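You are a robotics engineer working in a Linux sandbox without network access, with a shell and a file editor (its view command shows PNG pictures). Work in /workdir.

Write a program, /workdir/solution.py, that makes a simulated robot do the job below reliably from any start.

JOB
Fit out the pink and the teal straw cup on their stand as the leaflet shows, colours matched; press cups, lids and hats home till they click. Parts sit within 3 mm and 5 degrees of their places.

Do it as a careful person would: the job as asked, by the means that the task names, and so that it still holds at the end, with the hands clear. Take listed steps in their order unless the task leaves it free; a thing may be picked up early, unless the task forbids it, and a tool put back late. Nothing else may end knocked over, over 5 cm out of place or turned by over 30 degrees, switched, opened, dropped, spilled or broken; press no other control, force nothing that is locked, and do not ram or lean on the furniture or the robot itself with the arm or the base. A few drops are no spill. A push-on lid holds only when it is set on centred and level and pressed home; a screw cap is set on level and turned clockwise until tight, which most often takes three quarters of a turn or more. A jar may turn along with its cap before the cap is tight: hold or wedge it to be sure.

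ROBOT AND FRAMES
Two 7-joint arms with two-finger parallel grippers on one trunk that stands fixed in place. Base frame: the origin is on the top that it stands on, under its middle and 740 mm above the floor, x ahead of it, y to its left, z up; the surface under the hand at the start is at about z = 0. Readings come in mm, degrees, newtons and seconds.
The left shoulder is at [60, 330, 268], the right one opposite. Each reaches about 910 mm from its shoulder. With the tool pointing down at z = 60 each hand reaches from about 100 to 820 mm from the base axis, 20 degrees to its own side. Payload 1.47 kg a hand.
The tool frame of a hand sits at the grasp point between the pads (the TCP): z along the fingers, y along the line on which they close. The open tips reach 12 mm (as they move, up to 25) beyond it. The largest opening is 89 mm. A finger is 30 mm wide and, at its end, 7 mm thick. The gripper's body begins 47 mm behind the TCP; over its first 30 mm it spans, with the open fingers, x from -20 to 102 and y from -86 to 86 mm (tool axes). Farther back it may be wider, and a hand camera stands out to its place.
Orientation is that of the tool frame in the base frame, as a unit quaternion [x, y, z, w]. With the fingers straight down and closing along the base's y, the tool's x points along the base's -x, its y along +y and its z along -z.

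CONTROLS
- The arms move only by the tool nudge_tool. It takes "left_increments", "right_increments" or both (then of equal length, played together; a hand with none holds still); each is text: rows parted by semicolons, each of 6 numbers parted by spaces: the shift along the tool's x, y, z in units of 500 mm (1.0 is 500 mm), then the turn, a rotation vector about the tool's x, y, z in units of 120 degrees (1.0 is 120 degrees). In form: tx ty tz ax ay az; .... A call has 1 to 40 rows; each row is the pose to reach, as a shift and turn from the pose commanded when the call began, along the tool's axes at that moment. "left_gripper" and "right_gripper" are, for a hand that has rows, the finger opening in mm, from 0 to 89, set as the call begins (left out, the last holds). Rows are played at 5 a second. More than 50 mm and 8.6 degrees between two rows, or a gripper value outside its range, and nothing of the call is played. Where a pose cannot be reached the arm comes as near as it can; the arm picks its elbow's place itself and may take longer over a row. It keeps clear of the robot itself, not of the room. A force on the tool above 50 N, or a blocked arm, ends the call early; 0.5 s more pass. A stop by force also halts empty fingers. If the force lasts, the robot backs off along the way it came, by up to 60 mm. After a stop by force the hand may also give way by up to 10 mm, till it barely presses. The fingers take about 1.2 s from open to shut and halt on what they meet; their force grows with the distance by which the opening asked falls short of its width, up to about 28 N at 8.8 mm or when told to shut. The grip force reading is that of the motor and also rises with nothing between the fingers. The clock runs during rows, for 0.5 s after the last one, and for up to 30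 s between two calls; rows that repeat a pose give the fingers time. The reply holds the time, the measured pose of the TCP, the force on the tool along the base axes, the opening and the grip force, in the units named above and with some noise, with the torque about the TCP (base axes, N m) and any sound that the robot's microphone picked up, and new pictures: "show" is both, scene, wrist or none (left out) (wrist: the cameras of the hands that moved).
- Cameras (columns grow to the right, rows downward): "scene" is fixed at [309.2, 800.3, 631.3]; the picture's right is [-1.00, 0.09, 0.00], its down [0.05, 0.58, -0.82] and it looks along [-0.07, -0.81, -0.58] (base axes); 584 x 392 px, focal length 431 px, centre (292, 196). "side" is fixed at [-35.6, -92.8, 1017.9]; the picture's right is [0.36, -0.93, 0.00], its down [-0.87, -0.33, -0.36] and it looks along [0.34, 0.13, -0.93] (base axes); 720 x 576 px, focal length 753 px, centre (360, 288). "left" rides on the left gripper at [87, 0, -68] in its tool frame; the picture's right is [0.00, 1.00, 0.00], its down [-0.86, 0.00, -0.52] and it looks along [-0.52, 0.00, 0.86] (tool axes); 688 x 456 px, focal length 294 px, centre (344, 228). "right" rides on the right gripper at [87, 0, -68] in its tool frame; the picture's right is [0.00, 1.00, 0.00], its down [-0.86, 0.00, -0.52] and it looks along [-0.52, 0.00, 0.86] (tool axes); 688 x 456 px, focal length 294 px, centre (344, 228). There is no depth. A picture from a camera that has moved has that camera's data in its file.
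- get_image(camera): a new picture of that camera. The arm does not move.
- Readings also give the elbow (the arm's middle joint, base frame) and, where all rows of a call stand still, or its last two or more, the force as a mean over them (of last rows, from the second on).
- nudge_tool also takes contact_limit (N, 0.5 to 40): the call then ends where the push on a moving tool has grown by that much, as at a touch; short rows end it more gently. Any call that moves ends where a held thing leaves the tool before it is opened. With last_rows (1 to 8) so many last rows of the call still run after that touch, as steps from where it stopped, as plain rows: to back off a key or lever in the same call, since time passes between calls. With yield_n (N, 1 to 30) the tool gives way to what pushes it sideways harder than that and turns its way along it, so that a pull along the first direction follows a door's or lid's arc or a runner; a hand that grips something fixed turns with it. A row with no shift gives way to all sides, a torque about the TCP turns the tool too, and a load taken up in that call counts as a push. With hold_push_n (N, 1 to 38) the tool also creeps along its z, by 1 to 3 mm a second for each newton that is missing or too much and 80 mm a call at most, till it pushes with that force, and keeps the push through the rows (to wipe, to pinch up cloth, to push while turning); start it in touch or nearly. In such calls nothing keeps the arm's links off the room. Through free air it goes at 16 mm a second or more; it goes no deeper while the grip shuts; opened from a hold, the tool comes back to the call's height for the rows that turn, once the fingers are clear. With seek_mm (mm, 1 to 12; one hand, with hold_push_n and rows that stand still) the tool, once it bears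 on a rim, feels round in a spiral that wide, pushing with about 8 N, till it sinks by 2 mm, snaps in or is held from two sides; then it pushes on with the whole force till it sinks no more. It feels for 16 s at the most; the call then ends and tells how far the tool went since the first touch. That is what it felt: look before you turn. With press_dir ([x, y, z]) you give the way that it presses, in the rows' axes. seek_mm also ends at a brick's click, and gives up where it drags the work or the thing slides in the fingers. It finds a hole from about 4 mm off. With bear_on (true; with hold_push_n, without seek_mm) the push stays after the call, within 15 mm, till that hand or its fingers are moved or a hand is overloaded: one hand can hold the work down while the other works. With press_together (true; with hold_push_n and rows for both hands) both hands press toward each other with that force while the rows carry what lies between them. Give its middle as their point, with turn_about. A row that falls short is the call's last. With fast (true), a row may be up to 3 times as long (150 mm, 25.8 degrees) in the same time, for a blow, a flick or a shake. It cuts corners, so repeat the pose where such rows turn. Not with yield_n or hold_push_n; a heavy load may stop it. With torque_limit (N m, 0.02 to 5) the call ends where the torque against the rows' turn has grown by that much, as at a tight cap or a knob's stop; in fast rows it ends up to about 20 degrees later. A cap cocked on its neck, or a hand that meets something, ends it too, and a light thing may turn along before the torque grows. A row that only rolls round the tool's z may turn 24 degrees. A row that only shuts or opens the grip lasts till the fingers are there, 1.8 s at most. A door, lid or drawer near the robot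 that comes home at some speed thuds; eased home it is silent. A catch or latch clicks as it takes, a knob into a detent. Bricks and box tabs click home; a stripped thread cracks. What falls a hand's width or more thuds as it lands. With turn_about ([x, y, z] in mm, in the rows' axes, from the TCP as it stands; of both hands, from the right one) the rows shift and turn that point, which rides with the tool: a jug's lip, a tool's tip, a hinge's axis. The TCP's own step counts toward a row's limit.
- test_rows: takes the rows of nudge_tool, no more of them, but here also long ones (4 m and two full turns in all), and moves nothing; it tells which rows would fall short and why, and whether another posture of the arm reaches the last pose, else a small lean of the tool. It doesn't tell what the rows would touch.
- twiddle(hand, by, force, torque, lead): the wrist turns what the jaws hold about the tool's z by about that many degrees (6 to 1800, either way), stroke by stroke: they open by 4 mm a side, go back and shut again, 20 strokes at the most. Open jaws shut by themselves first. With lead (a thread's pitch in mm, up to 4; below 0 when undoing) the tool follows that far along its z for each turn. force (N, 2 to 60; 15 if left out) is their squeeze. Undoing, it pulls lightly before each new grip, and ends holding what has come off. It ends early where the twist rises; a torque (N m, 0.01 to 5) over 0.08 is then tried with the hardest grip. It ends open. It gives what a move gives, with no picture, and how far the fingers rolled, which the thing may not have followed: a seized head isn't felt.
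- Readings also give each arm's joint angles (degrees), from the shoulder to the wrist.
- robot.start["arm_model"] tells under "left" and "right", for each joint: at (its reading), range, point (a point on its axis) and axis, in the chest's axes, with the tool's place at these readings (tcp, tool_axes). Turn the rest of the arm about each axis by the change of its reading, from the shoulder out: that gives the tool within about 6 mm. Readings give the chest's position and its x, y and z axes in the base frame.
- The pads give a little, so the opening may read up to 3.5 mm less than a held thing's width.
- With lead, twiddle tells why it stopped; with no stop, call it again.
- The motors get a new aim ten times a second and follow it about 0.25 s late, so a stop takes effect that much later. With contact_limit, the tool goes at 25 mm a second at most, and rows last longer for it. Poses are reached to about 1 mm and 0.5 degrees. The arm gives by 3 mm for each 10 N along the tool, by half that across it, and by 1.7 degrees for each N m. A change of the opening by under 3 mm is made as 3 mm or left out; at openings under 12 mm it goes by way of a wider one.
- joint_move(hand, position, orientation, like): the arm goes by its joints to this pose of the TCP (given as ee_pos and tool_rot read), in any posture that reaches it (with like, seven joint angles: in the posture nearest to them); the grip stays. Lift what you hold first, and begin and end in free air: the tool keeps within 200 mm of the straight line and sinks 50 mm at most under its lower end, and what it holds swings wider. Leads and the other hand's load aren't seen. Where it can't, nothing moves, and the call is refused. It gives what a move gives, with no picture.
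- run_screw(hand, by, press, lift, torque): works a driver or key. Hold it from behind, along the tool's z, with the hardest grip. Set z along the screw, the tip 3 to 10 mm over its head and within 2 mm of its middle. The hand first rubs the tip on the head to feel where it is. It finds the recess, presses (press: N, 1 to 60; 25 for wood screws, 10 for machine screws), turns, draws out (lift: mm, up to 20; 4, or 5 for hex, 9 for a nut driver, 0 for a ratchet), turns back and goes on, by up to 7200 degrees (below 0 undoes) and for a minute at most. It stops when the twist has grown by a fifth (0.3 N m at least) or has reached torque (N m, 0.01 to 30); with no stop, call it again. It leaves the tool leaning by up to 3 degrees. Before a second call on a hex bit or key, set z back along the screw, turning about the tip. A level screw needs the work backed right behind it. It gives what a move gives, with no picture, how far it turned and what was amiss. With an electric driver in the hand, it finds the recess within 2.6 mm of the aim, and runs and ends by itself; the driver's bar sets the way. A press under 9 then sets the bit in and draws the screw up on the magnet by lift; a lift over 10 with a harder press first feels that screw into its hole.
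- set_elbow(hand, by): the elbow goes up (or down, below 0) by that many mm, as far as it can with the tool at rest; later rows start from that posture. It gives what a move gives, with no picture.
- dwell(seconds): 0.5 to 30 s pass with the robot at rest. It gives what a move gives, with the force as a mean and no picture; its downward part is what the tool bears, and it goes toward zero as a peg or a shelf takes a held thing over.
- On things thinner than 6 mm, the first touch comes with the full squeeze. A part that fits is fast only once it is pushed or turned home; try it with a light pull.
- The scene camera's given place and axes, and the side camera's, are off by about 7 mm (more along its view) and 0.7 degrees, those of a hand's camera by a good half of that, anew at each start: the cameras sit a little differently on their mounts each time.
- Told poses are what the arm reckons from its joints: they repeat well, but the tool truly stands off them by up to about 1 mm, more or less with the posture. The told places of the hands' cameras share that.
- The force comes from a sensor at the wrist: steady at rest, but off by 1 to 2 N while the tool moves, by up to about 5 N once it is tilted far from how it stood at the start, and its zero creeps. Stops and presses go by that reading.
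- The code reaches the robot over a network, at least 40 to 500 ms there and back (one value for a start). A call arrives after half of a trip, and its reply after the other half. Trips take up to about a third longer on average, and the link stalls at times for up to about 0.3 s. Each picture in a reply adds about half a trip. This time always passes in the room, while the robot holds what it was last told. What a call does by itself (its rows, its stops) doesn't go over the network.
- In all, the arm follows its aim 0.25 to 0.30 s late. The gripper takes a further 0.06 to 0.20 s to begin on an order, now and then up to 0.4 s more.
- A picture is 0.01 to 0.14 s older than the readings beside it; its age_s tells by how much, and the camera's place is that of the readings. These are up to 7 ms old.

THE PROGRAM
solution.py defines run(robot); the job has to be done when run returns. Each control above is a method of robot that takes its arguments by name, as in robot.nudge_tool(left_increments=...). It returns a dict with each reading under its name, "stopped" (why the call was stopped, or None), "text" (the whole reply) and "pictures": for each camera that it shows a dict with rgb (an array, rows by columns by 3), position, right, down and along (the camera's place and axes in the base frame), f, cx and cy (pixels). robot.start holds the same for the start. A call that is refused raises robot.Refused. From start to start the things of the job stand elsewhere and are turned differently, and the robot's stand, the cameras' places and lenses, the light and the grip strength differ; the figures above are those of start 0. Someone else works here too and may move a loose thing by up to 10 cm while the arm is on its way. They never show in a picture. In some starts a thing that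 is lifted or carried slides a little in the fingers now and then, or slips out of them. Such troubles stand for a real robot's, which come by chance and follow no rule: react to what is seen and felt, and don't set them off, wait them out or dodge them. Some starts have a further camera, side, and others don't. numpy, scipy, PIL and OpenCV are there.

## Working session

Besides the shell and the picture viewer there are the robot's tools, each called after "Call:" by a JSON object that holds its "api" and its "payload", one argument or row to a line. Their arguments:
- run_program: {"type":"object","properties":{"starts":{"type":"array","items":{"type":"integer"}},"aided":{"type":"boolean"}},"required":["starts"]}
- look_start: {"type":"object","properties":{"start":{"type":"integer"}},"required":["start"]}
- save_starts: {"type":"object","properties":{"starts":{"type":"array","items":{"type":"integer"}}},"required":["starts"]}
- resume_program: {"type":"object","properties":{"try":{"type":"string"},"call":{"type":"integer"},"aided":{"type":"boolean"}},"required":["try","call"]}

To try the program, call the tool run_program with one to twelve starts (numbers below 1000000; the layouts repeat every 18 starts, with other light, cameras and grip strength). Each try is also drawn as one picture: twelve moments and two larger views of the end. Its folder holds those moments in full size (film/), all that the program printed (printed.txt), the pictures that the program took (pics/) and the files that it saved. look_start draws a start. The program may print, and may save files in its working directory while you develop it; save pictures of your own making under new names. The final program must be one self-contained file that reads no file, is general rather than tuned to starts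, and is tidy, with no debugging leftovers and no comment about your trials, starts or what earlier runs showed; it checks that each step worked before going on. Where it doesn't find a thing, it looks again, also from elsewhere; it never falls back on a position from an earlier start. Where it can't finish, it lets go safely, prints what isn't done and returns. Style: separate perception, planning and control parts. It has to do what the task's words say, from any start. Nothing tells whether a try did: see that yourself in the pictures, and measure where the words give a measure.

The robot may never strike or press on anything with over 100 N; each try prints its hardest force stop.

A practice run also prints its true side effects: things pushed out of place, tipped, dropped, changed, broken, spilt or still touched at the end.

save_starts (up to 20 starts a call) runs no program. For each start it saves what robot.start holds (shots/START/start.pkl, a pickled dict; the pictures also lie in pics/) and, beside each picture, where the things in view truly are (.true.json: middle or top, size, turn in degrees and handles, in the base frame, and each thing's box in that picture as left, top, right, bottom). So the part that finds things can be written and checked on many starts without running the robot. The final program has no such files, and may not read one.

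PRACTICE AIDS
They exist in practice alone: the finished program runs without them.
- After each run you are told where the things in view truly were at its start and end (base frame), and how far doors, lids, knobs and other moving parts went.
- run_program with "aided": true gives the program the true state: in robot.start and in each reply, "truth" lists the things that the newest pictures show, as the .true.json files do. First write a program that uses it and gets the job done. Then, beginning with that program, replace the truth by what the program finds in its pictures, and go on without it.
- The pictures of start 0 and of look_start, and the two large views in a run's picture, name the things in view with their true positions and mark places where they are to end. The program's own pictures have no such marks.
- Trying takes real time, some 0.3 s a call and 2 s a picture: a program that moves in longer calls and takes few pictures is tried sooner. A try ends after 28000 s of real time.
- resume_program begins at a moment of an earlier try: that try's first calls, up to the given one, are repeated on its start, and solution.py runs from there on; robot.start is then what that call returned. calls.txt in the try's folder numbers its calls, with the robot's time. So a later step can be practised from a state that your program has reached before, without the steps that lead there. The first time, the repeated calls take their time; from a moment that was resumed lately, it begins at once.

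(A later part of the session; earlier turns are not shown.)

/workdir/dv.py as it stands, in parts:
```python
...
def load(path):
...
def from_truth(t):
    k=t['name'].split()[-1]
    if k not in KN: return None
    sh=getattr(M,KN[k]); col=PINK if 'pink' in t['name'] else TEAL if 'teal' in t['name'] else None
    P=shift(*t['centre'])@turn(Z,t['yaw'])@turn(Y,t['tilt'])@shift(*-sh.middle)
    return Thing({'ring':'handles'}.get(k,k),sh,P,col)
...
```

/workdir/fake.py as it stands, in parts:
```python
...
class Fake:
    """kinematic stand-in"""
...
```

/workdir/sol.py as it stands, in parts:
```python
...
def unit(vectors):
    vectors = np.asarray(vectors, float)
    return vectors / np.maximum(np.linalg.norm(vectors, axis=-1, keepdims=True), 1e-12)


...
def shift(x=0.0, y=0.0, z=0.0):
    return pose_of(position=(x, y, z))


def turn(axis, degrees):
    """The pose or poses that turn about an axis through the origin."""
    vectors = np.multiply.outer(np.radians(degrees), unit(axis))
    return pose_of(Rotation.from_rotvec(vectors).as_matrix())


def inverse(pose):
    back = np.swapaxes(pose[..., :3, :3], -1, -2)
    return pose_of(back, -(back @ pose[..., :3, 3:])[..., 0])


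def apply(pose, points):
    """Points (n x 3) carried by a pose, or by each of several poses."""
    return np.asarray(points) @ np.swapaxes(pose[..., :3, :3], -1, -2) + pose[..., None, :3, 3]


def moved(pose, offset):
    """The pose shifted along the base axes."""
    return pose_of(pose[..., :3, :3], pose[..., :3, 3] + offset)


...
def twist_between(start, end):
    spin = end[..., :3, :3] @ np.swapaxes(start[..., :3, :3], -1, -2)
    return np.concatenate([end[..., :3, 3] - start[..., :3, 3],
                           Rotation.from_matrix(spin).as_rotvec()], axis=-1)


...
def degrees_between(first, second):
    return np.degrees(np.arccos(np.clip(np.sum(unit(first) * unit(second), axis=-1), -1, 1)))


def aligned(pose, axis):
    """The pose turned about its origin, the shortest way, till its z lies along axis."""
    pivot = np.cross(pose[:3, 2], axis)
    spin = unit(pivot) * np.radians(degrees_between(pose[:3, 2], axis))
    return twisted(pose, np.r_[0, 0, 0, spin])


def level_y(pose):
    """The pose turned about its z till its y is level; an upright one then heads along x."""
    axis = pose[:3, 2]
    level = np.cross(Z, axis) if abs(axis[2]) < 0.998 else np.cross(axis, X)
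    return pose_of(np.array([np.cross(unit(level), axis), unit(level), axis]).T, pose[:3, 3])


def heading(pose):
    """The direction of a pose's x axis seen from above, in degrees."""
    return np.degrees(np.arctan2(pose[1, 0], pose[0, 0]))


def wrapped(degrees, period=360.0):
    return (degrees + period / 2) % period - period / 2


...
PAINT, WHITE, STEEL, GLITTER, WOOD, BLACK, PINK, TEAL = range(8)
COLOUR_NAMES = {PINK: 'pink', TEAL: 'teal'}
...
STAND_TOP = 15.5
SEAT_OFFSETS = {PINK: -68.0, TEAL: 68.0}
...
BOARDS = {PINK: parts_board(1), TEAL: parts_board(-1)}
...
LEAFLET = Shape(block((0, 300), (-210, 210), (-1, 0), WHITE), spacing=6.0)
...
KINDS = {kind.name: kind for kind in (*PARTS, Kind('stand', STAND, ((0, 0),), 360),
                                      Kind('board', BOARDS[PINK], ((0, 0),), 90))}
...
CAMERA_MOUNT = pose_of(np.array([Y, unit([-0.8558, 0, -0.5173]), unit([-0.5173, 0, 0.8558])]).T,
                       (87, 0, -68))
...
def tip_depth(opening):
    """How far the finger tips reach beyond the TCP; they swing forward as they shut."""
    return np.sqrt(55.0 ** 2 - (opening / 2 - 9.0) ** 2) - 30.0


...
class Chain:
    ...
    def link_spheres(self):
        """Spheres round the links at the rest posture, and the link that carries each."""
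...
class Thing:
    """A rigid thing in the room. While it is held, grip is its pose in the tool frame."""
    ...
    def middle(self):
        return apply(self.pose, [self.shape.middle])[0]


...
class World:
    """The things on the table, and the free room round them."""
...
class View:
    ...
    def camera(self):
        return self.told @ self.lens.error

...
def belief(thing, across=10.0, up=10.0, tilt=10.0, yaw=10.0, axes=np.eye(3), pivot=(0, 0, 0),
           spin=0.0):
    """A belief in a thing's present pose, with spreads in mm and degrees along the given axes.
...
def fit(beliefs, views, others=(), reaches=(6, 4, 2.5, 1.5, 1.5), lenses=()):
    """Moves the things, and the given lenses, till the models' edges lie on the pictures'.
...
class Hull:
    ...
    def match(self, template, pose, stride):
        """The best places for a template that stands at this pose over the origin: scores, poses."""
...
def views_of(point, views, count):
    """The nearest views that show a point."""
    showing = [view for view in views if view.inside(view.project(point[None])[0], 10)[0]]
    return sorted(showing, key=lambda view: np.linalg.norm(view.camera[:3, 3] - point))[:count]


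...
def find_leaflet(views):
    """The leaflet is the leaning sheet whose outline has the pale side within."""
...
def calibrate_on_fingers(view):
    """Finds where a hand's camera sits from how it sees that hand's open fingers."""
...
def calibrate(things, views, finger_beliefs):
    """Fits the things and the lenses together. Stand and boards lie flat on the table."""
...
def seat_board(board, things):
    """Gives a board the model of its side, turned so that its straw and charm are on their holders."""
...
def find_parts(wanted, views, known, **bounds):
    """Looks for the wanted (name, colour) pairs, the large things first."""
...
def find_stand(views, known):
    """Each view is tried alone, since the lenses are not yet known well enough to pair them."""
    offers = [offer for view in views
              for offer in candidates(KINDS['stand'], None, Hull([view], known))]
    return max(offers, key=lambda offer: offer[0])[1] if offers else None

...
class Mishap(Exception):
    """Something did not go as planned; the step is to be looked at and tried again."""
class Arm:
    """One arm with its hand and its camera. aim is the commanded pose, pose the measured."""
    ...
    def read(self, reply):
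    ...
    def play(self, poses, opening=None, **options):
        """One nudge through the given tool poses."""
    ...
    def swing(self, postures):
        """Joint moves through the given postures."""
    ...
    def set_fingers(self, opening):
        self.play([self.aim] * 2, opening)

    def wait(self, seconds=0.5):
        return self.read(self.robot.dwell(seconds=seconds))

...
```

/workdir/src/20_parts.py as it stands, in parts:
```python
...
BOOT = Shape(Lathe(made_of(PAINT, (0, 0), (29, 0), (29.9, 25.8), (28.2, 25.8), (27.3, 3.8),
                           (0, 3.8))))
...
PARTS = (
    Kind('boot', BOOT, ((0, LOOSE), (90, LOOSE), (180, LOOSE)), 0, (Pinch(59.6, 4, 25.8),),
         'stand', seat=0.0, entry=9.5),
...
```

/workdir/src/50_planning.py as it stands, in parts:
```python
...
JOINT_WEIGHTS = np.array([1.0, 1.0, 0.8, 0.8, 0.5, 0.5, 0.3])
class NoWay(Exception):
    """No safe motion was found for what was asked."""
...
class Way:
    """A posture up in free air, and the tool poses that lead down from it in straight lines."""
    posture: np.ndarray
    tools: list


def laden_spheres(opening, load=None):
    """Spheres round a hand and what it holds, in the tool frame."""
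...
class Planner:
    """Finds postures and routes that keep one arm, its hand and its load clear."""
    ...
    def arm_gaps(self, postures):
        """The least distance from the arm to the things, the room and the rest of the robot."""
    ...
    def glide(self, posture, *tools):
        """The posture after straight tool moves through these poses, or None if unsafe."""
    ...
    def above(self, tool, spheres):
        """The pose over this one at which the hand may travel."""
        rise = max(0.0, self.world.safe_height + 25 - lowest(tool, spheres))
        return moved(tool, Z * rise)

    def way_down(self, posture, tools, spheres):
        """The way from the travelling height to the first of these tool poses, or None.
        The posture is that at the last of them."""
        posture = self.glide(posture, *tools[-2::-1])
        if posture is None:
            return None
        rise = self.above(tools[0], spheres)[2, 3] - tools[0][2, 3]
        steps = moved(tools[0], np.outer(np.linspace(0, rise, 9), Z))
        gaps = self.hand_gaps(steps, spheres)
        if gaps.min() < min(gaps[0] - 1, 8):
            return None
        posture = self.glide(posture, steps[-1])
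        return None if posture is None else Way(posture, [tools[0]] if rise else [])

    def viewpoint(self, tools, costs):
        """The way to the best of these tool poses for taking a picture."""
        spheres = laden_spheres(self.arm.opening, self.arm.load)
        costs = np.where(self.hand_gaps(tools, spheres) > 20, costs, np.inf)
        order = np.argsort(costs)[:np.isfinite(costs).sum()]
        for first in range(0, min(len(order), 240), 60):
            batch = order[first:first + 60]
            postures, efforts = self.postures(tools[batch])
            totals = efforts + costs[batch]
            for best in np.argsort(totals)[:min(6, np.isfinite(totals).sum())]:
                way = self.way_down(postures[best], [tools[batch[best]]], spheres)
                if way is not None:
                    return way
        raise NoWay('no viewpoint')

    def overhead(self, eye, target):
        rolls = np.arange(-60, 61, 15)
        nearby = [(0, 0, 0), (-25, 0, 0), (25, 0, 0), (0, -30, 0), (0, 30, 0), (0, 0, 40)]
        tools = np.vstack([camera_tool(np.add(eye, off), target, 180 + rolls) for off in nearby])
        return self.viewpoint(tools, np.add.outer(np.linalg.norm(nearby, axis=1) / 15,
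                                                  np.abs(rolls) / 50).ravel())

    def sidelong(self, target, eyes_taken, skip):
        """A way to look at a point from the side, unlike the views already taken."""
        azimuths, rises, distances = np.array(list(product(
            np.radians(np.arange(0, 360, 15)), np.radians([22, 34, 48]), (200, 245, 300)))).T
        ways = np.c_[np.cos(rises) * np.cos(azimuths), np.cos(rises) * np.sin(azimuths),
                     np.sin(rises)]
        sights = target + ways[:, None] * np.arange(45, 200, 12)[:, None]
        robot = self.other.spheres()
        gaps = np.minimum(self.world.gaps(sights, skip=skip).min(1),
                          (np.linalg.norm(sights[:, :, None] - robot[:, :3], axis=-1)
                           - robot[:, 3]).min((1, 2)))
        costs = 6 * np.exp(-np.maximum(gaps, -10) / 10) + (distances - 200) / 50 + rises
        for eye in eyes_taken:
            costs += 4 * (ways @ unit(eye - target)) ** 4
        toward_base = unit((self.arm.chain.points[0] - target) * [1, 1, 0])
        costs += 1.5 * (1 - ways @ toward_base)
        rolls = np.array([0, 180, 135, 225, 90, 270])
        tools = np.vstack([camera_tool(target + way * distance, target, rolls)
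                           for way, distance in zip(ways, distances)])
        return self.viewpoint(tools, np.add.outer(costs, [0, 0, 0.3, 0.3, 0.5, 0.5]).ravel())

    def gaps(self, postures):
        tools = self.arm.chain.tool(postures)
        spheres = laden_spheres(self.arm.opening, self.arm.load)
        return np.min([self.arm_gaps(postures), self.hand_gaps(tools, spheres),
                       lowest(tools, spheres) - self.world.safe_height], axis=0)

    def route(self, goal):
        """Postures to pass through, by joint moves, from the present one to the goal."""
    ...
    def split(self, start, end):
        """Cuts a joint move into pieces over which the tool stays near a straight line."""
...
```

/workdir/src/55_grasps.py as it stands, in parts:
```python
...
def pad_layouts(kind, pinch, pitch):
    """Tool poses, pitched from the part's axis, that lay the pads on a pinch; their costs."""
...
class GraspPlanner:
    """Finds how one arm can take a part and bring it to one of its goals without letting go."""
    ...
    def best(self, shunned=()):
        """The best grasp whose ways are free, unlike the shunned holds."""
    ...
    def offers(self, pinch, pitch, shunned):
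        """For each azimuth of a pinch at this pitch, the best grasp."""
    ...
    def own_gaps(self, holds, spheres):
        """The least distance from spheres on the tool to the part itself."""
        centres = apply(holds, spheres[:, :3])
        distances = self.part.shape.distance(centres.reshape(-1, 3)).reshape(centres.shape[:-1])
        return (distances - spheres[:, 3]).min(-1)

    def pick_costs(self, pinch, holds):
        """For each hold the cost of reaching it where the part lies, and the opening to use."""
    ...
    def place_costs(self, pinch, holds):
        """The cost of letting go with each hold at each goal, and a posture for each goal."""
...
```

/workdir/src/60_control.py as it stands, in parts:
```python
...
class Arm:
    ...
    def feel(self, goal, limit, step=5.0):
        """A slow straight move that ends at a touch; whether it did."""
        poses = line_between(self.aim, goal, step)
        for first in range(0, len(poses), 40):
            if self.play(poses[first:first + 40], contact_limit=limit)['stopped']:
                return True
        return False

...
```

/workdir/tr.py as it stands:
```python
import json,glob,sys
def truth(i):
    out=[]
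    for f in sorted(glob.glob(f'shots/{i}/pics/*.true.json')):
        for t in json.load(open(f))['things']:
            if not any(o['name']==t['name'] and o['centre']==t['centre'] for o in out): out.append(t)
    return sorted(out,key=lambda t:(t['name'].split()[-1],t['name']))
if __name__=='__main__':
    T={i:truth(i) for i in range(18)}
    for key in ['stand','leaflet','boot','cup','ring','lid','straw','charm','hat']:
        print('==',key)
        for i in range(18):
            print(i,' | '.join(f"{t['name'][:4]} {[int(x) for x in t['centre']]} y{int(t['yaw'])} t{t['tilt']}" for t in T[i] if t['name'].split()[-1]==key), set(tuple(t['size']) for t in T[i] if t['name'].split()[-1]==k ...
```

```bash
cd /workdir && python3 - <<'E'
def sub(f,a,b,n=1):
    s=open(f).read(); assert a in s,(f,a); open(f,'w').write(s.replace(a,b) if n==0 else s.replace(a,b,n))
f='src/50_planning.py'
sub(f,'''    """A posture up in free air, and the tool poses that lead down from it in straight lines."""
    posture: np.ndarray
    tools: list''','''    """A posture up in free air, and the tool pose straight under it."""
    posture: np.ndarray
    tool: np.ndarray''')
sub(f,"Way(posture, [tools[0]] if rise else [])","Way(posture, tools[0])")
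E
cat > src/47_tracking.py <<'E'


# =====================================================================================
# Perception: keeping track of things
# =====================================================================================

FIRM_SUPPORT = 0.4
ENOUGH_EDGES = 30


def steady(thing):
    """A thing that seems to rest nearly on an end or on its side does so exactly."""
    axis = thing.pose[:3, 2]
    for rest in (Z, -Z, unit(axis * [1, 1, 0])):
        if thing.name != 'straw' and degrees_between(axis, rest) < 3:
            centre = shift(*thing.shape.middle)
            thing.pose = aligned(thing.pose @ centre, rest) @ inverse(centre)
    if not KINDS[thing.name].period:
        thing.pose = level_y(thing.pose)


def resting_belief(thing):
    if thing.name in ('stand', 'board'):
        return belief(thing, 3, 0.4, 0.05, 2)
    lean = 1 if thing.name == 'straw' else 2
    return belief(thing, 3, 0.8, lean, 6, pivot=thing.shape.middle)


def still_there(thing, views, things):
    """Whether the views show a thing about where it was, None if they cannot tell.
    If they do, its pose is brought up to date."""
    views = views_of(thing.middle, views, 3)
    if not views:
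        return None
    trial = replace(thing)
    others = [other for other in things if other is not thing]
    found = fit([resting_belief(trial)], views, others)[0]
    note('still', thing, trial, found)  #DEV
    if found.count < ENOUGH_EDGES:
        return None
    if found.support < FIRM_SUPPORT:
        return False
    thing.pose = trial.pose
    return True


def held_belief(part, tool, pinch, slack=1.0):
    """The pads fix a held part across themselves; along them it may have slid and turned."""
    contact = apply(inverse(part.grip), [(0, 0, tip_depth(pinch.width) - 12)])[0]
    pivot = (pinch.x, 0, np.clip(contact[2], pinch.bottom, pinch.top))
    return belief(part, (1.5 * slack, 0.5), 1.5 * slack, (1, 3 * slack), 1, tool[:3, :3], pivot,
                  spin=3 * slack)


def stack_beliefs(stack, slack=1.0):
    """Beliefs in the things that carry the next part. stack maps names to the stand and to the
    parts fitted on one of its seats."""
    beliefs = [belief(stack['stand'], 1.5 * slack, 0.4, 0.05, slack)]
    column = [stack[name] for name in ('boot', 'cup', 'lid') if name in stack]
    if column:
        beliefs.append(replace(belief(column[0], 1.5 * slack, 0.6, 0.4, 1), riders=column[1:]))
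    if 'straw' in stack:
        beliefs.append(belief(stack['straw'], 1.5 * slack, 1.5, 2, 1,
                              pivot=(0, 0, KINDS['straw'].entry - 8)))
    return beliefs
E
cat > src/70_work.py <<'E'


SURVEY_HEIGHT = 380.0


class Worker:
    """Moves one arm safely about the world, to look, to take parts and to fit them."""

    def __init__(self, world, arm, other):
        self.world, self.arm, self.other = world, arm, other
        self.planner = Planner(world, arm, other)
        self.parked = False

    def look(self):
        view = self.arm.look(self.other)
        note_view(self, view)  #DEV
        return view

    def rise(self):
        high = self.planner.above(self.arm.aim, laden_spheres(self.arm.opening, self.arm.load))
        if high[2, 3] > self.arm.aim[2, 3] + 2:
            self.arm.glide(high)

    def travel(self, way):
        """To the upper end of a way."""
        self.parked = False
        self.rise()
        for posture in self.planner.route(way.posture):
            self.arm.swing(posture)

    def go(self, way):
        self.travel(way)
        if self.arm.aim[2, 3] > way.tool[2, 3] + 2:
            self.arm.glide(way.tool)

    def look_down(self, x, y):
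        self.go(self.planner.overhead((x, y, SURVEY_HEIGHT), (0.6 * x + 132, y, 0)))
        return self.look()

    def park(self):
        if not self.parked:
            y = 380 if self.arm.side == 'left' else -330
            self.go(self.planner.overhead((330, y, SURVEY_HEIGHT + 20), (330, y, 0)))
            self.parked = True

    def seize(self, part, grasp):
        """From the stand-off: round the part, shut on it and lift it."""
        arm, tool = self.arm, part.pose @ grasp.hold
        arm.glide(tool @ shift(z=-STAND_OFF + 5))
        if arm.feel(tool, 5):
            short = np.linalg.norm(arm.pose[:3, 3] - tool[:3, 3])
            if short > 2.5:
                arm.glide(tool @ shift(z=-STAND_OFF))
                raise Mishap(f'the fingers met something {short:.0f} mm short of the {part.name}')
            arm.glide(arm.pose @ shift(z=-0.8))
        arm.wait()
        grip = inverse(arm.pose) @ part.pose
        arm.set_fingers(max(grasp.pinch.width - 10, 0))
        arm.wait()
        if not self.holds(grasp):
            width = arm.width
            arm.set_fingers(grasp.opening)
            arm.glide(tool @ shift(z=-STAND_OFF))
            raise Mishap(f'the fingers shut to {width:.0f} mm on the {part.name}')
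        arm.load, part.grip = part, grip
        arm.glide(moved(arm.aim, Z * 50), 10)

    def holds(self, grasp):
        return -5.5 < self.arm.width - grasp.pinch.width < 2.5

    def height_over(self, goal):
        return (inverse(goal) @ self.arm.load.pose)[2, 3]

    def insert(self, kind, goal):
        """Brings the lined-up part down into its fit."""
        arm = self.arm

        def tool_at(height):
            return goal @ shift(z=height) @ inverse(arm.load.grip)

        arm.glide(tool_at(kind.entry + 5), 8)
        arm.wait()
        touched = arm.feel(tool_at(-3), 4, 3)
        note('felt', touched, round(self.height_over(goal), 1))  #DEV
        if touched and self.height_over(goal) > kind.entry - 3:
            direction = (arm.aim[:3, :3].T @ -goal[:3, 2]).tolist()
            arm.play([arm.aim] * 5, hold_push_n=6, seek_mm=3, press_dir=direction)
            note('sought', round(self.height_over(goal), 1))  #DEV
            arm.aim = arm.pose
            if self.height_over(goal) > 3:
                arm.feel(moved(arm.aim, -goal[:3, 2] * (self.height_over(goal) + 3)), 4, 3)
                note('felt', round(self.height_over(goal), 1))  #DEV
        if kind.push:
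            arm.feel(moved(arm.aim, -goal[:3, 2] * (self.height_over(goal) + 0.3 * kind.push)),
                     kind.push, 2)
            note('pressed', round(self.height_over(goal), 1))  #DEV
            arm.wait()
            arm.glide(moved(arm.pose, goal[:3, 2] * 0.5))

    def let_go(self, grasp):
        arm = self.arm
        arm.set_fingers(grasp.pinch.width + RELEASE)
        arm.load.grip, arm.load = None, None
E
cat > src/80_job.py <<'E'


# =====================================================================================
# The job
# =====================================================================================

SURVEY = [('left', 380, 330), ('right', 290, -20), ('right', 400, -140), ('right', 280, -220),
          ('right', 380, -300), ('left', 280, 430), ('left', 290, 220), ('left', 400, 100)]
COLOURS = (PINK, TEAL)


class Job:
    def __init__(self, robot):
        self.robot, self.world = robot, World()
        left, right = Arm(robot, 'left'), Arm(robot, 'right')
        self.workers = {'left': Worker(self.world, left, right),
                        'right': Worker(self.world, right, left)}
        self.stand, self.stacks = None, {}

    def survey(self):
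        world = self.world
        links = self.workers['right'].arm.link_spheres()
        world.right_wall = min(world.right_wall, (links[:, 1] - links[:, 3]).min() - 5)
        views = [worker.arm.view(self.robot.start['pictures'][side], worker.other)
                 for side, worker in self.workers.items()]
        fingers = [calibrate_on_fingers(view) for view in views]
        views += [self.workers[side].look_down(x, y) for side, x, y in SURVEY]
        leaflet = find_leaflet(views)
        known = [leaflet] if leaflet else []
        self.stand = find_stand(views[3:4], known)
        calibrate([self.stand], views, fingers)
        known.append(self.stand)
        wanted = [('board', None)] * 2 + [(kind.name, None if kind.name == 'charm' else colour)
                                          for kind in PARTS for colour in COLOURS]
        found = find_parts(wanted, views, known)
        found = [seat_board(thing, found) if thing.name == 'board' else thing for thing in found]
        calibrate([self.stand] + found, views, fingers)
        for thing in found:
            steady(thing)
            if thing.name == 'board':
                world.right_wall = min(world.right_wall, thing.pose[1, 3] - 300)
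        world.things, world.safe_height = known + found, 125.0
        self.stacks = {colour: {'stand': self.stand} for colour in COLOURS}
        note('survey', *found)  #DEV

    def loose(self):
        fitted = [thing for stack in self.stacks.values() for thing in stack.values()]
        return [thing for thing in self.world.things
                if thing.name in KINDS and KINDS[thing.name].mate and thing not in fitted]

    def part_for(self, kind, colour):
        parts = [thing for thing in self.loose()
                 if thing.name == kind.name and thing.colour in (colour, None)]
        return min(parts, key=lambda part: part.pose[1, 3] * (1 if colour == PINK else -1))

    def place_of(self, kind, colour):
        """Where a part belongs, going by where its mate is now."""
        mate = self.stacks[colour][kind.mate]
        if kind.mate == 'stand':
            return mate.pose @ shift(SEAT_OFFSETS[colour], 0, STAND_TOP)
        pose = mate.pose @ shift(z=kind.seat - KINDS[kind.mate].seat)
        return pose @ turn(Z, heading(self.stand.pose) - heading(pose))

    def fit_part(self, kind, colour):
        part = self.part_for(kind, colour)
        side, other = ('right', 'left') if colour == PINK else ('left', 'right')
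        worker, helper = self.workers[side], self.workers[other]
        arm, world = worker.arm, self.world
        helper.park()
        goals = self.place_of(kind, colour) @ turn(Z, np.arange(0, 360, kind.period or 15))
        grasp = GraspPlanner(worker.planner, part, goals, kind.entry).best()
        note_grasp(part, grasp)  #DEV
        worker.travel(grasp.way)
        views = [worker.look()]
        arm.glide(grasp.way.tool, opening=grasp.opening)
        arm.set_fingers(grasp.opening)
        views.append(worker.look())
        if not still_there(part, views, world.things):
            raise Mishap(f'the {part.name} is not where it was')
        spin = part.pose
        steady(part)
        if not kind.period:
            part.pose = part.pose @ turn(Z, heading(inverse(part.pose) @ spin))
        worker.seize(part, grasp)

        laden = laden_spheres(arm.opening, part)
        last = grasp.goal @ inverse(part.grip)
        way = worker.planner.way_down(grasp.place_posture,
                                      [moved(last, Z * (kind.entry + HOVER)), last], laden)
        worker.go(way)
        mouth = apply(grasp.goal, [Z * kind.entry])[0]
        if kind.name == 'straw':
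            mouth = apply(grasp.goal, [Z * (kind.entry + 10)])[0]
        arm.stroke = (-kind.entry - HOVER, 0, 50)
        own = worker.look()
        stack = self.stacks[colour]
        helper.go(helper.planner.sidelong(mouth, [own.camera[:3, 3]], (part, *stack.values())))
        views = [own, helper.look()]
        before = part.pose  #DEV
        fits = fit([held_belief(part, arm.pose, grasp.pinch), *stack_beliefs(stack)], views, world.things)
        note_lineup(part, before, stack, fits)  #DEV
        part.grip = inverse(arm.pose) @ part.pose
        place = self.place_of(kind, colour)
        yaw = heading(inverse(place) @ part.pose)
        goal = place @ turn(Z, yaw - (wrapped(yaw, kind.period) if kind.period else 0))
        worker.insert(kind, goal)
        worker.let_go(grasp)
        arm.glide(moved(arm.aim, Z * 50), 15)
        views = [worker.look(), helper.look()]
        part.pose = goal
        fits = fit([belief(part, 2, 3, 2, 3), *stack_beliefs(stack)], views, world.things)
        note_result(part, self.place_of(kind, colour), fits)  #DEV
        arm.stroke = (0.0,)
        stack[kind.name] = part

    def work(self):
        self.survey()
        for kind in PARTS:
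            for colour in COLOURS:
                self.fit_part(kind, colour)
        for worker in self.workers.values():
            worker.park()


def run(robot):
    robot = Recorder(robot)  #DEV
    Job(robot).work()
E
cat > devlog.py <<'E'


# ---- dev only
import pickle, time, re
_LOG = {'f': None, 'calls': 0, 'truth': None, 't0': time.process_time(), 'views': []}
def _fmt(a):
    if isinstance(a, Thing):
        return f"<{a.name}{COLOUR_NAMES.get(a.colour,'')[:1]} {a.middle.round(1).tolist()} t{degrees_between(a.pose[:3,2],Z):.1f} h{heading(a.pose):.0f}>"
    if isinstance(a, Fit): return f'[{a.support:.2f}/{a.count}]'
    if isinstance(a, np.ndarray): return str(a.round(2).tolist())
    return str(a)
def note(*a):
    if _LOG['f'] is None: _LOG['f'] = open('dev.txt', 'w')
    print(f"#{_LOG['calls']}", *map(_fmt, a), file=_LOG['f'], flush=True)
def _tw(a, b): return twist_between(a, b) * [1, 1, 1, 57.3, 57.3, 57.3]
def _true(thing):
    key = {'handles': 'ring'}.get(thing.name, thing.name)
    c = [t for t in _LOG['truth'] or [] if t['name'].split()[-1] == key]
    if not c: return ''
    t = min(c, key=lambda t: np.linalg.norm(t['centre'] - thing.middle))
    return f"true {t['centre']} t{t['tilt']} y{t['yaw']}"
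def note_view(worker, view):
    _LOG['views'].append(dict(call=_LOG['calls'], side=worker.arm.side, tool=view.tool, error=view.lens.error, gains=view.lens.gains, screens=view.screens,
        things=[(t.name, t.colour, t.pose, t.grip) for t in worker.world.things], truth=_LOG['truth']))
    pickle.dump(_LOG['views'], open('views.pkl', 'wb'))
def note_grasp(part, g):
    t = part.pose @ g.hold; u = g.goal @ g.hold
    note('=== GRASP', part, f'cost {g.cost:.1f} w{g.pinch.width} open{g.opening:.0f} lean {degrees_between(t[:3,2],-Z):.0f}/{degrees_between(u[:3,2],-Z):.0f}', 'grip', inverse(g.hold)[:3, 3].round(1),
         'q', np.degrees(g.pick_posture).round(), np.degrees(g.place_posture).round(), f"cpu {time.process_time()-_LOG['t0']:.0f}")
def note_lineup(part, before, stack, fits):
    note('lineup', part, _true(part), 'moved', _tw(before, part.pose), *fits, list(stack.values())[-1], _true(list(stack.values())[-1]))
def note_result(part, place, fits):
    note('result', part, _true(part), 'off', (inverse(place) @ part.pose)[:3, 3], *fits)
class Recorder:
    def __init__(s, robot): s.robot = robot; s.start = robot.start; s.Refused = robot.Refused; s.f = open('replies.txt', 'w')
    def __getattr__(s, name):
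        def call(**k):
            try: r = getattr(s.robot, name)(**k)
            except s.Refused as e:
                _LOG['calls'] += 1; note('REFUSED', name, e); raise
            _LOG['calls'] += 1
            if r.get('truth') is not None: _LOG['truth'] = r['truth']
            args = {a: (f'{b.count(";")+1} rows to {[round(float(x)*m,1) for x,m in zip(b.split(";")[-1].split(),(500,)*3+(120,)*3)]}' if 'increments' in a else b) for a, b in k.items() if a not in ('orientation', 'like', 'position')}
            side = k.get('hand') or next((a.split('_')[0] for a in k if 'increments' in a), None) or s.__dict__.get('side'); s.side = side
            extra = [l for l in r['text'].split('\n') if not re.match(r'(time|left_|right_|chest|truth)', l)]
            print(f"#{_LOG['calls']}", name, args, *([r['time']] + [r[f'{side}_{n}'] for n in ('ee_pos', 'contact_force', 'ft_torque', 'gripper_width', 'grasp_force')] if side and 'time' in r else []), 'STOP ' + r['stopped'] if r['stopped'] else '', extra if name != 'get_image' else '', file=s.f, flush=True)
            return r
        return call
E
cat > build.sh <<'E'
#!/bin/bash
# build.sh -> dev build (sol.py = solution.py, with logging); build.sh final -> solution.py without #DEV lines
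cd /workdir
if [ "$1" = final ]; then cat src/*.py | grep -v '#DEV' > solution.py; cp solution.py final.py
else cat src/*.py devlog.py > sol.py; cat sol.py "$@" > solution.py; fi
E
./build.sh; cat > tplan.py <<'E'
"""offline grasp planning over the truth of all layouts"""
from dv import *
from tr import truth
from fake import Fake
import sys
def world_of(i):
    T=truth(i); things=[]
    for t in T:
        x=from_truth(t)
        if x is not None:
            if t['tilt']>1: x.pose=shift(*t['centre'])@turn(Z,t['yaw'])@turn(X,t['tilt'])@shift(*-x.shape.middle)
            things.append(x)
    B=[t for t in T if 'board' in t['name']]
    for t in B: things.append(seat_board(Thing('board',BOARDS[PINK],shift(*t['centre'][:2],0)@turn(Z,t['yaw'])),things))
    l=[t for t in T if 'leaflet' in t['name']][0]
    things.append(Thing('leaflet',LEAFLET,shift(*l['centre'])@turn(Z,wrapped(l['yaw'],90))@turn(Y,-62)@shift(-150)))
    return things
if __name__=='__main__':
  for i in map(int,sys.argv[1:]):
    job=Job(Fake(i,M)); W=job.world; W.things=world_of(i); W.safe_height=125
    job.stand=[t for t in W.things if t.name=='stand'][0]; job.stacks={c:{'stand':job.stand} for c in COLOURS}
    W.right_wall=min(-485,min(t.pose[1,3] for t in W.things if t.name=='board')-300)
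    for t in W.things:
        if t.name in KINDS: steady(t)
    for kind in PARTS:
        for c in COLOURS:
            w,h=[job.workers[s] for s in (('right','left') if c==PINK else ('left','right'))]
            h.park(); part=job.part_for(kind,c); t0=time.time()
            goals=job.place_of(kind,c)@turn(Z,np.arange(0,360,kind.period or 15))
            try:
                g=GraspPlanner(w.planner,part,goals,kind.entry).best(); t=part.pose@g.hold; u=g.goal@g.hold; t1=time.time()-t0
                w.go(g.way); w.arm.opening=g.pinch.width; part.grip=inverse(g.hold); w.arm.load=part; w.arm.glide(t)
                way=w.planner.way_down(g.place_posture,[moved(u,Z*(kind.entry+HOVER)),u],laden_spheres(g.pinch.width,part)); w.go(way)
                w.arm.stroke=(-kind.entry-HOVER,0,50); mouth=apply(g.goal,[Z*kind.entry])[0]
                try:
                    hw=h.planner.sidelong(mouth,[(w.arm.pose@CAMERA_MOUNT)[:3,3]],(part,*job.stacks[c].values())); h.go(hw); e=(hw.tool@CAMERA_MOUNT)[:3,3]-mouth
                    sv=f'eye d{np.linalg.norm(e):.0f} el{90-degrees_between(e,Z):.0f} apart{degrees_between(e,(w.arm.pose@CAMERA_MOUNT)[:3,3]-mouth):.0f}'
                except NoWay as e: sv='NOVIEW '+str(e)
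                print(i,kind.name,COLOUR_NAMES[c],f'tilt{degrees_between(t[:3,2],-Z):.0f}/{degrees_between(u[:3,2],-Z):.0f} cost {g.cost:.1f} w{g.pinch.width} o{g.opening:.0f}',inverse(g.hold)[:3,3].round(1),sv,f'{t1:.1f}s {time.time()-t0:.1f}s',flush=True)
                part.pose=g.goal
            except NoWay as e:
                print(i,kind.name,COLOUR_NAMES[c],'NOWAY',e,flush=True); part.pose=goals[0]
            w.arm.load=None; part.grip=None; w.arm.stroke=(0,); job.stacks[c][kind.name]=part
            w.arm.glide(moved(w.arm.aim,Z*50))
E
python3 -c "
from tr import truth
print([ (t['name'],t['centre'],t['yaw'],t['tilt']) for t in truth(1) if 'board' in t['name'] or 'leaf' in t['name']]); print({t['name'] for t in truth(1)})"
```

```text
[('leaflet', [600.0, 9.0, 133.0], -85.0, 0)]
{'teal handle ring', 'teal cup lid', 'teal straw hat', 'pink handle ring', 'snowflake charm', 'leaflet', 'teal glitter cup', 'pink straw', 'teal cup boot', 'teal straw', 'white cup stand', 'pink straw hat', 'pink glitter cup', 'pink cup lid', 'pink cup boot'}
```

```bash
cd /workdir && python3 - <<'E'
s=open('tplan.py').read()
a=s.index("    B=[t for"); b=s.index("    l=[t for")
s=s[:a]+'''    for c,side in ((PINK,1),(TEAL,-1)):
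        st=[t for t in things if t.name=='straw' and t.colour==c][0]; ch=min([t for t in things if t.name=='charm'],key=lambda t:np.linalg.norm(t.middle-st.middle))
        d=st.middle-ch.middle; yaw=np.degrees(np.arctan2(d[1],d[0])-np.arctan2(-90*side,180))
        things.append(Thing('board',BOARDS[c],shift(*st.middle[:2],0)@turn(Z,yaw)@shift(-90,90*side),c))
'''+s[b:]
open('tplan.py','w').write(s)
E
(timeout 550 python3 tplan.py 1 > /tmp/a.txt 2>&1 &  timeout 550 python3 tplan.py 2 > /tmp/b.txt 2>&1; wait); cat /tmp/a.txt /tmp/b.txt
```

```text
1 boot pink tilt15/15 cost 4.8 w59.6 o78 [13.3  0.  35.1] NOVIEW no clear route 9.3s 11.3s
1 boot teal tilt27/15 cost 5.2 w59.6 o78 [-13.3   0.   35.1] eye d300 el22 apart68 8.0s 8.7s
1 cup pink tilt0/0 cost 2.4 w53.6 o72 [ 0.   0.  93.7] NOVIEW no clear route 0.5s 2.3s
1 cup teal tilt0/0 cost 2.7 w53.6 o72 [ 0.  -0.  93.7] eye d245 el22 apart94 0.5s 1.2s
1 handles pink tilt0/0 cost 3.2 w57.9 o76 [ 0.  -0.  68.8] eye d245 el22 apart88 0.1s 1.9s
1 handles teal tilt0/0 cost 4.3 w57.9 o76 [ 0.  -0.  69.8] eye d300 el22 apart69 0.5s 1.1s
1 lid pink tilt0/0 cost 2.9 w56.8 o75 [ 0.  -0.  27.9] NOVIEW no clear route 0.3s 1.9s
1 lid teal tilt15/15 cost 3.0 w56.8 o75 [-11.1   0.   27.5] eye d245 el22 apart44 1.1s 2.4s
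1 straw pink tilt0/0 cost 2.7 w8 o26 [  0.    0.  158.6] eye d245 el22 apart56 0.4s 1.3s
1 straw teal tilt0/0 cost 3.1 w8 o26 [  0.   -0.  158.6] eye d245 el22 apart73 0.4s 1.8s
1 charm pink tilt0/0 cost 11.1 w37.9 o56 [ 0.  0. 26.] eye d245 el22 apart98 0.5s 0.8s
1 charm teal tilt0/0 cost 9.2 w37.9 o56 [ 0. -0. 26.] eye d245 el22 apart70 0.6s 1.3s
1 hat pink NOWAY no way to take the hat and bring it there
1 hat teal tilt16/90 cost 10.2 w19 o37 [-0.9 -0.  23. ] eye d245 el22 apart134 2.8s 3.4s
2 boot pink tilt30/15 cost 5.1 w59.6 o78 [13.3  0.  35.1] eye d300 el22 apart45 9.2s 10.1s
2 boot teal tilt30/30 cost 5.8 w59.6 o78 [21.2  0.  33. ] eye d300 el22 apart44 9.4s 10.1s
2 cup pink tilt45/45 cost 5.2 w53.6 o72 [36.2 -0.  46.8] eye d200 el48 apart102 14.8s 15.4s
2 cup teal tilt47/45 cost 5.4 w53.6 o72 [-36.2   0.   54.7] eye d300 el22 apart68 17.0s 18.0s
2 handles pink tilt0/0 cost 4.6 w57.9 o76 [ 0.  -0.  68.8] NOVIEW no clear route 0.8s 2.6s
2 handles teal tilt0/0 cost 4.3 w57.9 o76 [ 0.  -0.  69.8] NOVIEW no clear route 0.3s 1.8s
2 lid pink tilt15/15 cost 2.9 w56.8 o75 [-11.1   0.   27.5] eye d245 el22 apart56 0.8s 1.7s
2 lid teal tilt15/15 cost 5.5 w56.8 o75 [-11.1   0.   27.5] eye d245 el22 apart41 4.1s 4.9s
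2 straw pink tilt0/0 cost 2.4 w8 o26 [  0.    0.  158.6] eye d245 el22 apart78 0.3s 1.7s
2 straw teal tilt0/0 cost 2.8 w8 o26 [  0.   -0.  158.6] eye d245 el22 apart75 0.3s 1.1s
2 charm pink tilt0/0 cost 9.3 w37.9 o56 [ 0. -0. 26.] eye d245 el22 apart44 0.5s 1.4s
2 charm teal tilt0/0 cost 9.4 w37.9 o56 [ 0. -0. 26.] NOVIEW no clear route 0.5s 1.7s
2 hat pink NOWAY no way to take the hat and bring it there
2 hat teal tilt61/45 cost 7.5 w19 o37 [-8.8 -0.  21.7] eye d200 el34 apart133 2.2s 3.2s
```

```bash
cd /workdir && sed -i 's/Pinch(59.6, 4, 25.8)/Pinch(59.6, 12, 25.8)/' src/20_parts.py && ./build.sh && cat > t.py <<'E'
from tplan import *
i=1
job=Job(Fake(i,M)); W=job.world; W.things=world_of(i); W.safe_height=125
job.stand=[t for t in W.things if t.name=='stand'][0]; job.stacks={c:{'stand':job.stand} for c in COLOURS}
w,h=job.workers['right'],job.workers['left']; h.park()
kind=KINDS['cup']; part=job.part_for(kind,PINK); job.stacks[PINK]['boot']=Thing('boot',BOOT,job.place_of(KINDS['boot'],PINK))
goals=job.place_of(kind,PINK)@turn(Z,np.arange(0,360,15))
g=GraspPlanner(w.planner,part,goals,kind.entry).best(); t=part.pose@g.hold; u=g.goal@g.hold
w.go(g.way); w.arm.opening=g.pinch.width; part.grip=inverse(g.hold); w.arm.load=part; w.arm.glide(t)
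way=w.planner.way_down(g.place_posture,[moved(u,Z*(kind.entry+HOVER)),u],laden_spheres(g.pinch.width,part)); w.go(way)
w.arm.stroke=(-kind.entry-HOVER,0,50); mouth=apply(g.goal,[Z*kind.entry])[0]
hw=h.planner.sidelong(mouth,[(w.arm.pose@CAMERA_MOUNT)[:3,3]],(part,))
E=np.array([h.arm.posture,hw.posture]); print(np.degrees(E).round(), h.planner.gaps(E), h.planner.arm_gaps(E), hw.tool.round(2), mouth)
print(h.planner.gaps(np.linspace(*E,20)).round())
for nm in ('charm','hat'):
  kind=KINDS[nm]; part=job.part_for(kind,PINK); gp=GraspPlanner(w.planner,part,goals,kind.entry); p=kind.pinches[0]
  print(part.pose.round(2), apply(part.pose,part.shape.edges.point)[:,2].min())
  for pitch in (0,75,90):
    L,c=pad_layouts(kind,p,pitch); print(pitch,c.round(1)[:10]); print(gp.pick_costs(p,L)[0].round(1)[:10], gp.own_gaps(L,laden_spheres(p.width+9)).round(1)[:10])
E
python3 t.py
```

```text
[[   5.  -15.  -30.  120.   11.   99. -144.]
 [ 145.    3.   -3.  173.  116.  -73.   75.]] [50.         19.30731041] [50.         19.30731041] [[  0.5    0.19   0.84 160.51]
 [  0.84  -0.32  -0.43 114.29]
 [  0.19   0.93  -0.32  94.92]
 [  0.     0.     0.     1.  ]] [260.25876053  20.07340949  41.8       ]
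[ 50.  50.  50.  50.  50.  38.  -3. -20. -29. -53. -78. -82. -64. -66. -57. -53. -51. -42. -10.  19.]
[[   0.     1.     0.   238. ]
 [  -1.     0.     0.  -220. ]
 [   0.     0.     1.    17.1]
 [   0.     0.     0.     1. ]] 17.1
0 [1.4 0.7 0.2 0.1 0.  0.  0.  0. ]
[0.  0.  0.  0.  0.1 0.7 inf inf] [5. 5. 5. 5. 5. 5. 5. 5.]
75 [1.2 0.8 0.5 0.3 0.1 0.1 0.  0. ]
[inf inf inf inf inf inf inf inf] [4.5 4.5 4.5 4.8 4.6 4.5 4.5 4.5]
90 [1.8 1.2 0.8 0.4 0.2 0.1 0.  0. ]
[inf inf inf inf inf inf inf inf] [4.5 4.6 4.7 5.2 4.6 4.6 4.5 4.6]
[[ -0.71  -0.19  -0.68 297.14]
 [ -0.71   0.19   0.68 -84.14]
 [  0.     0.96  -0.28  10.71]
 [  0.     0.     0.     1.  ]] -0.3535363389474355
0 [1.3 0.4 0.2 0.1 0.1 0.  0.  0. ]
[inf inf inf inf inf inf inf inf] [4.5 4.5 4.5 4.5 4.5 4.5 4.5 4.5]
75 [1.3 0.9 0.6 0.3 0.1 0.1 0.  0.  1.3 0.9]
[inf inf inf inf inf inf inf inf inf inf] [4.6 4.5 4.5 4.6 4.7 4.5 4.8 4.6 4.6 4.5]
90 [1.8 1.2 0.8 0.4 0.2 0.1 0.  0.  1.8 1.2]
[inf inf inf inf inf inf inf inf inf inf] [4.6 4.5 4.5 4.6 4.7 4.5 4.8 4.6 4.6 4.5]
```

```bash
cd /workdir && cat > t.py <<'E'
from tplan import *
i=1
job=Job(Fake(i,M)); W=job.world; W.things=world_of(i); W.safe_height=125
job.stand=[t for t in W.things if t.name=='stand'][0]; job.stacks={c:{'stand':job.stand} for c in COLOURS}
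w,h=job.workers['right'],job.workers['left']; h.park()
for k in PARTS[:5]:
    for c in COLOURS:
        p=job.part_for(k,c); p.pose=job.place_of(k,c); job.stacks[c][k.name]=p
for nm in ('charm','hat'):
  kind=KINDS[nm]; part=job.part_for(kind,PINK); steady(part); goals=job.place_of(kind,PINK)@turn(Z,np.arange(0,360,kind.period or 15)); gp=GraspPlanner(w.planner,part,goals,kind.entry); p=kind.pinches[0]
  for pitch in ((0,) if nm=='charm' else (45,60,75,90,-60,-75,-90)):
    L,c=pad_layouts(kind,p,pitch); pc,_=gp.place_costs(p,L); 
    print(nm,pitch,'place',pc.min(0).round(1), pc.min(1).round(1)[:8]); print(' pick',[ (az,gp.pick_costs(p,turn(Z,az)@L)[0].min().round(1)) for az in (0,180)], [round(o.cost,1) for o in gp.offers(p,pitch,())])
E
python3 t.py
```

```text
charm 0 place [1.9 3.9 2.3 2.2 2.1 2. ] [1.9 inf inf inf inf inf inf inf]
 pick [(0, np.float64(0.0)), (180, np.float64(0.0))] [np.float64(10.3), np.float64(10.2), np.float64(10.7), np.float64(10.6), np.float64(10.5), np.float64(10.4)]
hat 45 place [1.6 1.7 1.9 2.2 2.9 2.8 2.4 2.3 2.3 2.2 2.1 2.1 2.4 3.5 2.9 3.4 3.5 3.1 2.8 2.3 1.9 1.5 1.4 1.5] [1.5 1.5 1.5 1.5 1.5 1.5 1.4 1.5]
 pick [(0, np.float64(inf)), (180, np.float64(inf))] []
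hat 60 place [inf 2.2 2.3 2.5 2.9 3.  2.8 3.4 inf inf 2.8 3.6 inf 3.8 3.8 5.7 4.8 4.  3.2 2.7 2.1 2.  2.  2. ] [2. 2. 2. 2. 2. 2. 2. 2.]
 pick [(0, np.float64(inf)), (180, np.float64(inf))] []
hat 75 place [inf 3.1 2.7 3.1 3.5 3.4 3.8 inf inf inf 4.  inf inf 6.4 4.3 5.6 6.  4.5 3.8 3.1 2.7 2.6 2.6 3.1] [2.6 2.6 2.6 2.6 2.6 2.6 2.6 2.6]
 pick [(0, np.float64(inf)), (180, np.float64(inf))] []
hat 90 place [inf inf 3.6 inf inf 4.3 4.8 inf inf inf inf inf inf inf 6.5 inf inf 6.6 5.  4.3 3.8 3.5 3.3 inf] [3.4 3.4 3.4 3.4 3.4 3.4 3.4 3.4]
 pick [(0, np.float64(inf)), (180, np.float64(inf))] []
hat -60 place [inf 3.5 4.8 6.  5.1 4.8 3.6 3.  2.4 2.2 2.1 inf inf inf 2.2 2.2 2.2 2.3 2.3 2.9 inf inf 2.4 3.3] [2.2 2.2 2.2 2.2 2.2 2.2 2.1 2.2]
 pick [(0, np.float64(inf)), (180, np.float64(inf))] []
hat -75 place [inf 6.1 5.  5.9 7.3 5.9 4.3 3.4 2.9 2.8 2.7 inf inf inf 2.9 2.9 3.  2.9 3.  inf inf inf 3.6 inf] [2.7 2.7 2.7 2.7 2.7 2.7 2.7 2.7]
 pick [(0, np.float64(inf)), (180, np.float64(inf))] []
hat -90 place [inf inf 6.1 8.  inf 6.2 4.4 3.8 3.5 3.4 3.3 inf inf inf 3.9 inf inf 4.  4.2 inf inf inf inf inf] [3.4 3.4 3.4 3.4 3.4 3.4 3.4 3.4]
 pick [(0, np.float64(inf)), (180, np.float64(inf))] []
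```

```bash
cd /workdir && python3 - <<'E'
def sub(f,a,b,n=1):
    s=open(f).read(); assert a in s,(f,a); open(f,'w').write(s.replace(a,b) if n==0 else s.replace(a,b,n))
f='src/50_planning.py'
sub(f,'''    def viewpoint(self, tools, costs):
        """The way to the best of these tool poses for taking a picture."""''','''    def viewpoints(self, tools, costs):
        """Yields ways to the best of these tool poses for taking a picture."""''')
sub(f,'''            totals = efforts + costs[batch]
''','''            totals = efforts + costs[batch] + 0.4 * np.abs(postures - self.arm.posture) @ JOINT_WEIGHTS
''')
sub(f,'''                    return way
        raise NoWay('no viewpoint')
''','''                    yield way
''')
sub(f,"return self.viewpoint(","return self.viewpoints(",0)
sub(f,'''        toward_base = unit((self.arm.chain.points[0] - target) * [1, 1, 0])
        costs += 1.5 * (1 - ways @ toward_base)
''','''        costs += 1.5 * (1 - ways[:, 1] * np.sign(self.arm.chain.points[0, 1]))
''')
sub(f,'"""A way to look at a point','"""Ways to look at a point')
f='src/70_work.py'
sub(f,'''    def look_down(self, x, y):
        self.go(self''','''    def go_any(self, ways):
        """By the first of the ways to which there is a route."""
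        for way, _ in zip(ways, range(5)):
            try:
                return self.go(way)
            except NoWay:
                continue
        raise NoWay('no viewpoint can be reached')

    def look_down(self, x, y):
        self.go_any(self''')
sub(f,"self.go(self.planner.overhead((330","self.go_any(self.planner.overhead((330")
sub('src/80_job.py',"helper.go(helper","helper.go_any(helper")
s=open('tplan.py').read().replace("hw=h.planner.sidelong(","h.go_any(h.planner.sidelong(").replace("values())); h.go(hw); e=(hw.tool@","values()))); e=(h.arm.pose@"); open('tplan.py','w').write(s)
E
./build.sh; (timeout 550 python3 tplan.py 1 > /tmp/a.txt 2>&1 &  timeout 550 python3 tplan.py 9 > /tmp/b.txt 2>&1; wait); cat /tmp/a.txt /tmp/b.txt
```

```text
1 boot pink tilt15/15 cost 3.6 w59.6 o78 [15.  -0.  33.8] eye d300 el22 apart40 6.1s 8.5s
1 boot teal tilt27/15 cost 5.0 w59.6 o78 [-15.   -0.   33.8] eye d300 el22 apart61 8.9s 9.4s
1 cup pink tilt0/0 cost 2.5 w53.6 o72 [ 0.   0.  93.7] eye d300 el22 apart68 0.5s 2.6s
1 cup teal tilt0/0 cost 3.3 w53.6 o72 [ 0.   0.  93.7] eye d300 el22 apart80 4.7s 5.3s
1 handles pink tilt0/0 cost 3.2 w57.9 o76 [ 0.  -0.  68.8] eye d300 el22 apart69 0.1s 2.5s
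1 handles teal tilt0/0 cost 4.3 w57.9 o76 [ 0.  -0.  69.8] eye d300 el22 apart76 0.5s 1.0s
1 lid pink tilt0/0 cost 2.8 w56.8 o75 [ 0.  -0.  27.9] eye d245 el22 apart99 0.3s 2.5s
1 lid teal tilt15/15 cost 4.2 w56.8 o75 [11.1 -0.  27.5] eye d245 el22 apart113 4.0s 4.7s
1 straw pink tilt0/0 cost 2.1 w8 o26 [  0.   -0.  158.6] eye d245 el22 apart63 0.4s 1.8s
1 straw teal NOWAY no clear route
1 charm pink tilt0/0 cost 10.2 w37.9 o56 [ 0. -0. 26.] eye d245 el22 apart100 0.6s 1.4s
1 charm teal tilt0/0 cost 8.9 w37.9 o56 [ 0.  0. 26.] eye d245 el22 apart40 0.6s 1.5s
1 hat pink NOWAY no way to take the hat and bring it there
1 hat teal tilt16/90 cost 10.2 w19 o37 [-0.9 -0.  23. ] eye d245 el22 apart142 2.9s 3.4s
Traceback (most recent call last):
  File "/workdir/tplan.py", line 22, in <module>
    job=Job(Fake(i,M)); W=job.world; W.things=world_of(i); W.safe_height=125
                                              ~~~~~~~~^^^
  File "/workdir/tplan.py", line 17, in world_of
    l=[t for t in T if 'leaflet' in t['name']][0]
      ~~~~~~~~~~~~~~~~~~~~~~~~~~~~~~~~~~~~~~~~^^^
IndexError: list index out of range
```

Call:
{"api": "run_program", "payload": {
  "starts": [1],
  "aided": true
}}

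```text
start 1: the program crashed; ended at 187 s after 104 calls; force stops 0; side effects: none; picture: runs/009_start1/film.png
truly, at the start (base frame, mm): white cup stand middle [328.0, 26.0, 13.0], turned 5.0 degrees; pink cup boot middle [243.0, -145.0, 21.0], turned -90.0 degrees; pink handle ring middle [413.0, -170.0, 40.0], turned -90.0 degrees; pink straw middle [418.0, -310.0, 91.0], turned -90.0 degrees; snowflake charm middle [238.0, -220.0, 21.0], turned -90.0 degrees; teal cup boot middle [219.0, 193.0, 19.0], turned 80.0 degrees; teal handle ring middle [409.0, 276.0, 40.0], turned -91.0 degrees; teal straw middle [416.0, 416.0, 91.0], turned -91.0 degrees; snowflake charm middle [235.0, 330.0, 21.0], turned -91.0 degrees; pink glitter cup middle [333.0, -295.0, 66.0], turned -90.0 degrees; pink cup lid middle [323.0, -190.0, 17.0], turned -90.0 degrees; pink straw hat middle [288.0, -75.0, 7.0], turned -135.0 degrees; teal glitter cup middle [331.0, 403.0, 66.0], turned -91.0 degrees; teal cup lid middle [320.0, 325.0, 17.0], turned 113.0 degrees; teal straw hat middle [263.0, 177.0, 7.0], turned 40.0 degrees; leaflet middle [600.0, 9.0, 133.0], turned -85.0 degrees
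truly, at the end (base frame, mm): white cup stand middle [328.0, 26.0, 13.0], turned 5.0 degrees; pink cup boot middle [261.0, 22.0, 29.0], turned -86.0 degrees; pink handle ring middle [413.0, -170.0, 40.0], turned -90.0 degrees; pink straw middle [418.0, -310.0, 91.0], turned -90.0 degrees; snowflake charm middle [238.0, -220.0, 21.0], turned -90.0 degrees; teal cup boot middle [396.0, 32.0, 29.0], turned 131.0 degrees; teal handle ring middle [409.0, 276.0, 40.0], turned -91.0 degrees; teal straw middle [416.0, 416.0, 91.0], turned -91.0 degrees; snowflake charm middle [235.0, 330.0, 21.0], turned -91.0 degrees; pink glitter cup middle [333.0, -295.0, 66.0], turned -90.0 degrees; pink cup lid middle [323.0, -190.0, 17.0], turned -90.0 degrees; pink straw hat middle [288.0, -75.0, 7.0], turned -135.0 degrees; teal glitter cup middle [331.0, 403.0, 66.0], turned -91.0 degrees; teal cup lid middle [320.0, 325.0, 17.0], turned 113.0 degrees; teal straw hat middle [263.0, 177.0, 7.0], turned 40.0 degrees; pink parts board middle [328.0, -220.0, 32.0], turned -90.0 degrees
Traceback (most recent call last):
  File "solution.py", line 2003, in run
    Job(robot).work()
    ~~~~~~~~~~~~~~~^^
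  File "solution.py", line 1996, in work
    self.fit_part(kind, colour)
    ~~~~~~~~~~~~~^^^^^^^^^^^^^^
  File "solution.py", line 1955, in fit_part
    raise Mishap(f'the {part.name} is not where it was')
<run_path>.Mishap: the cup is not where it was
```

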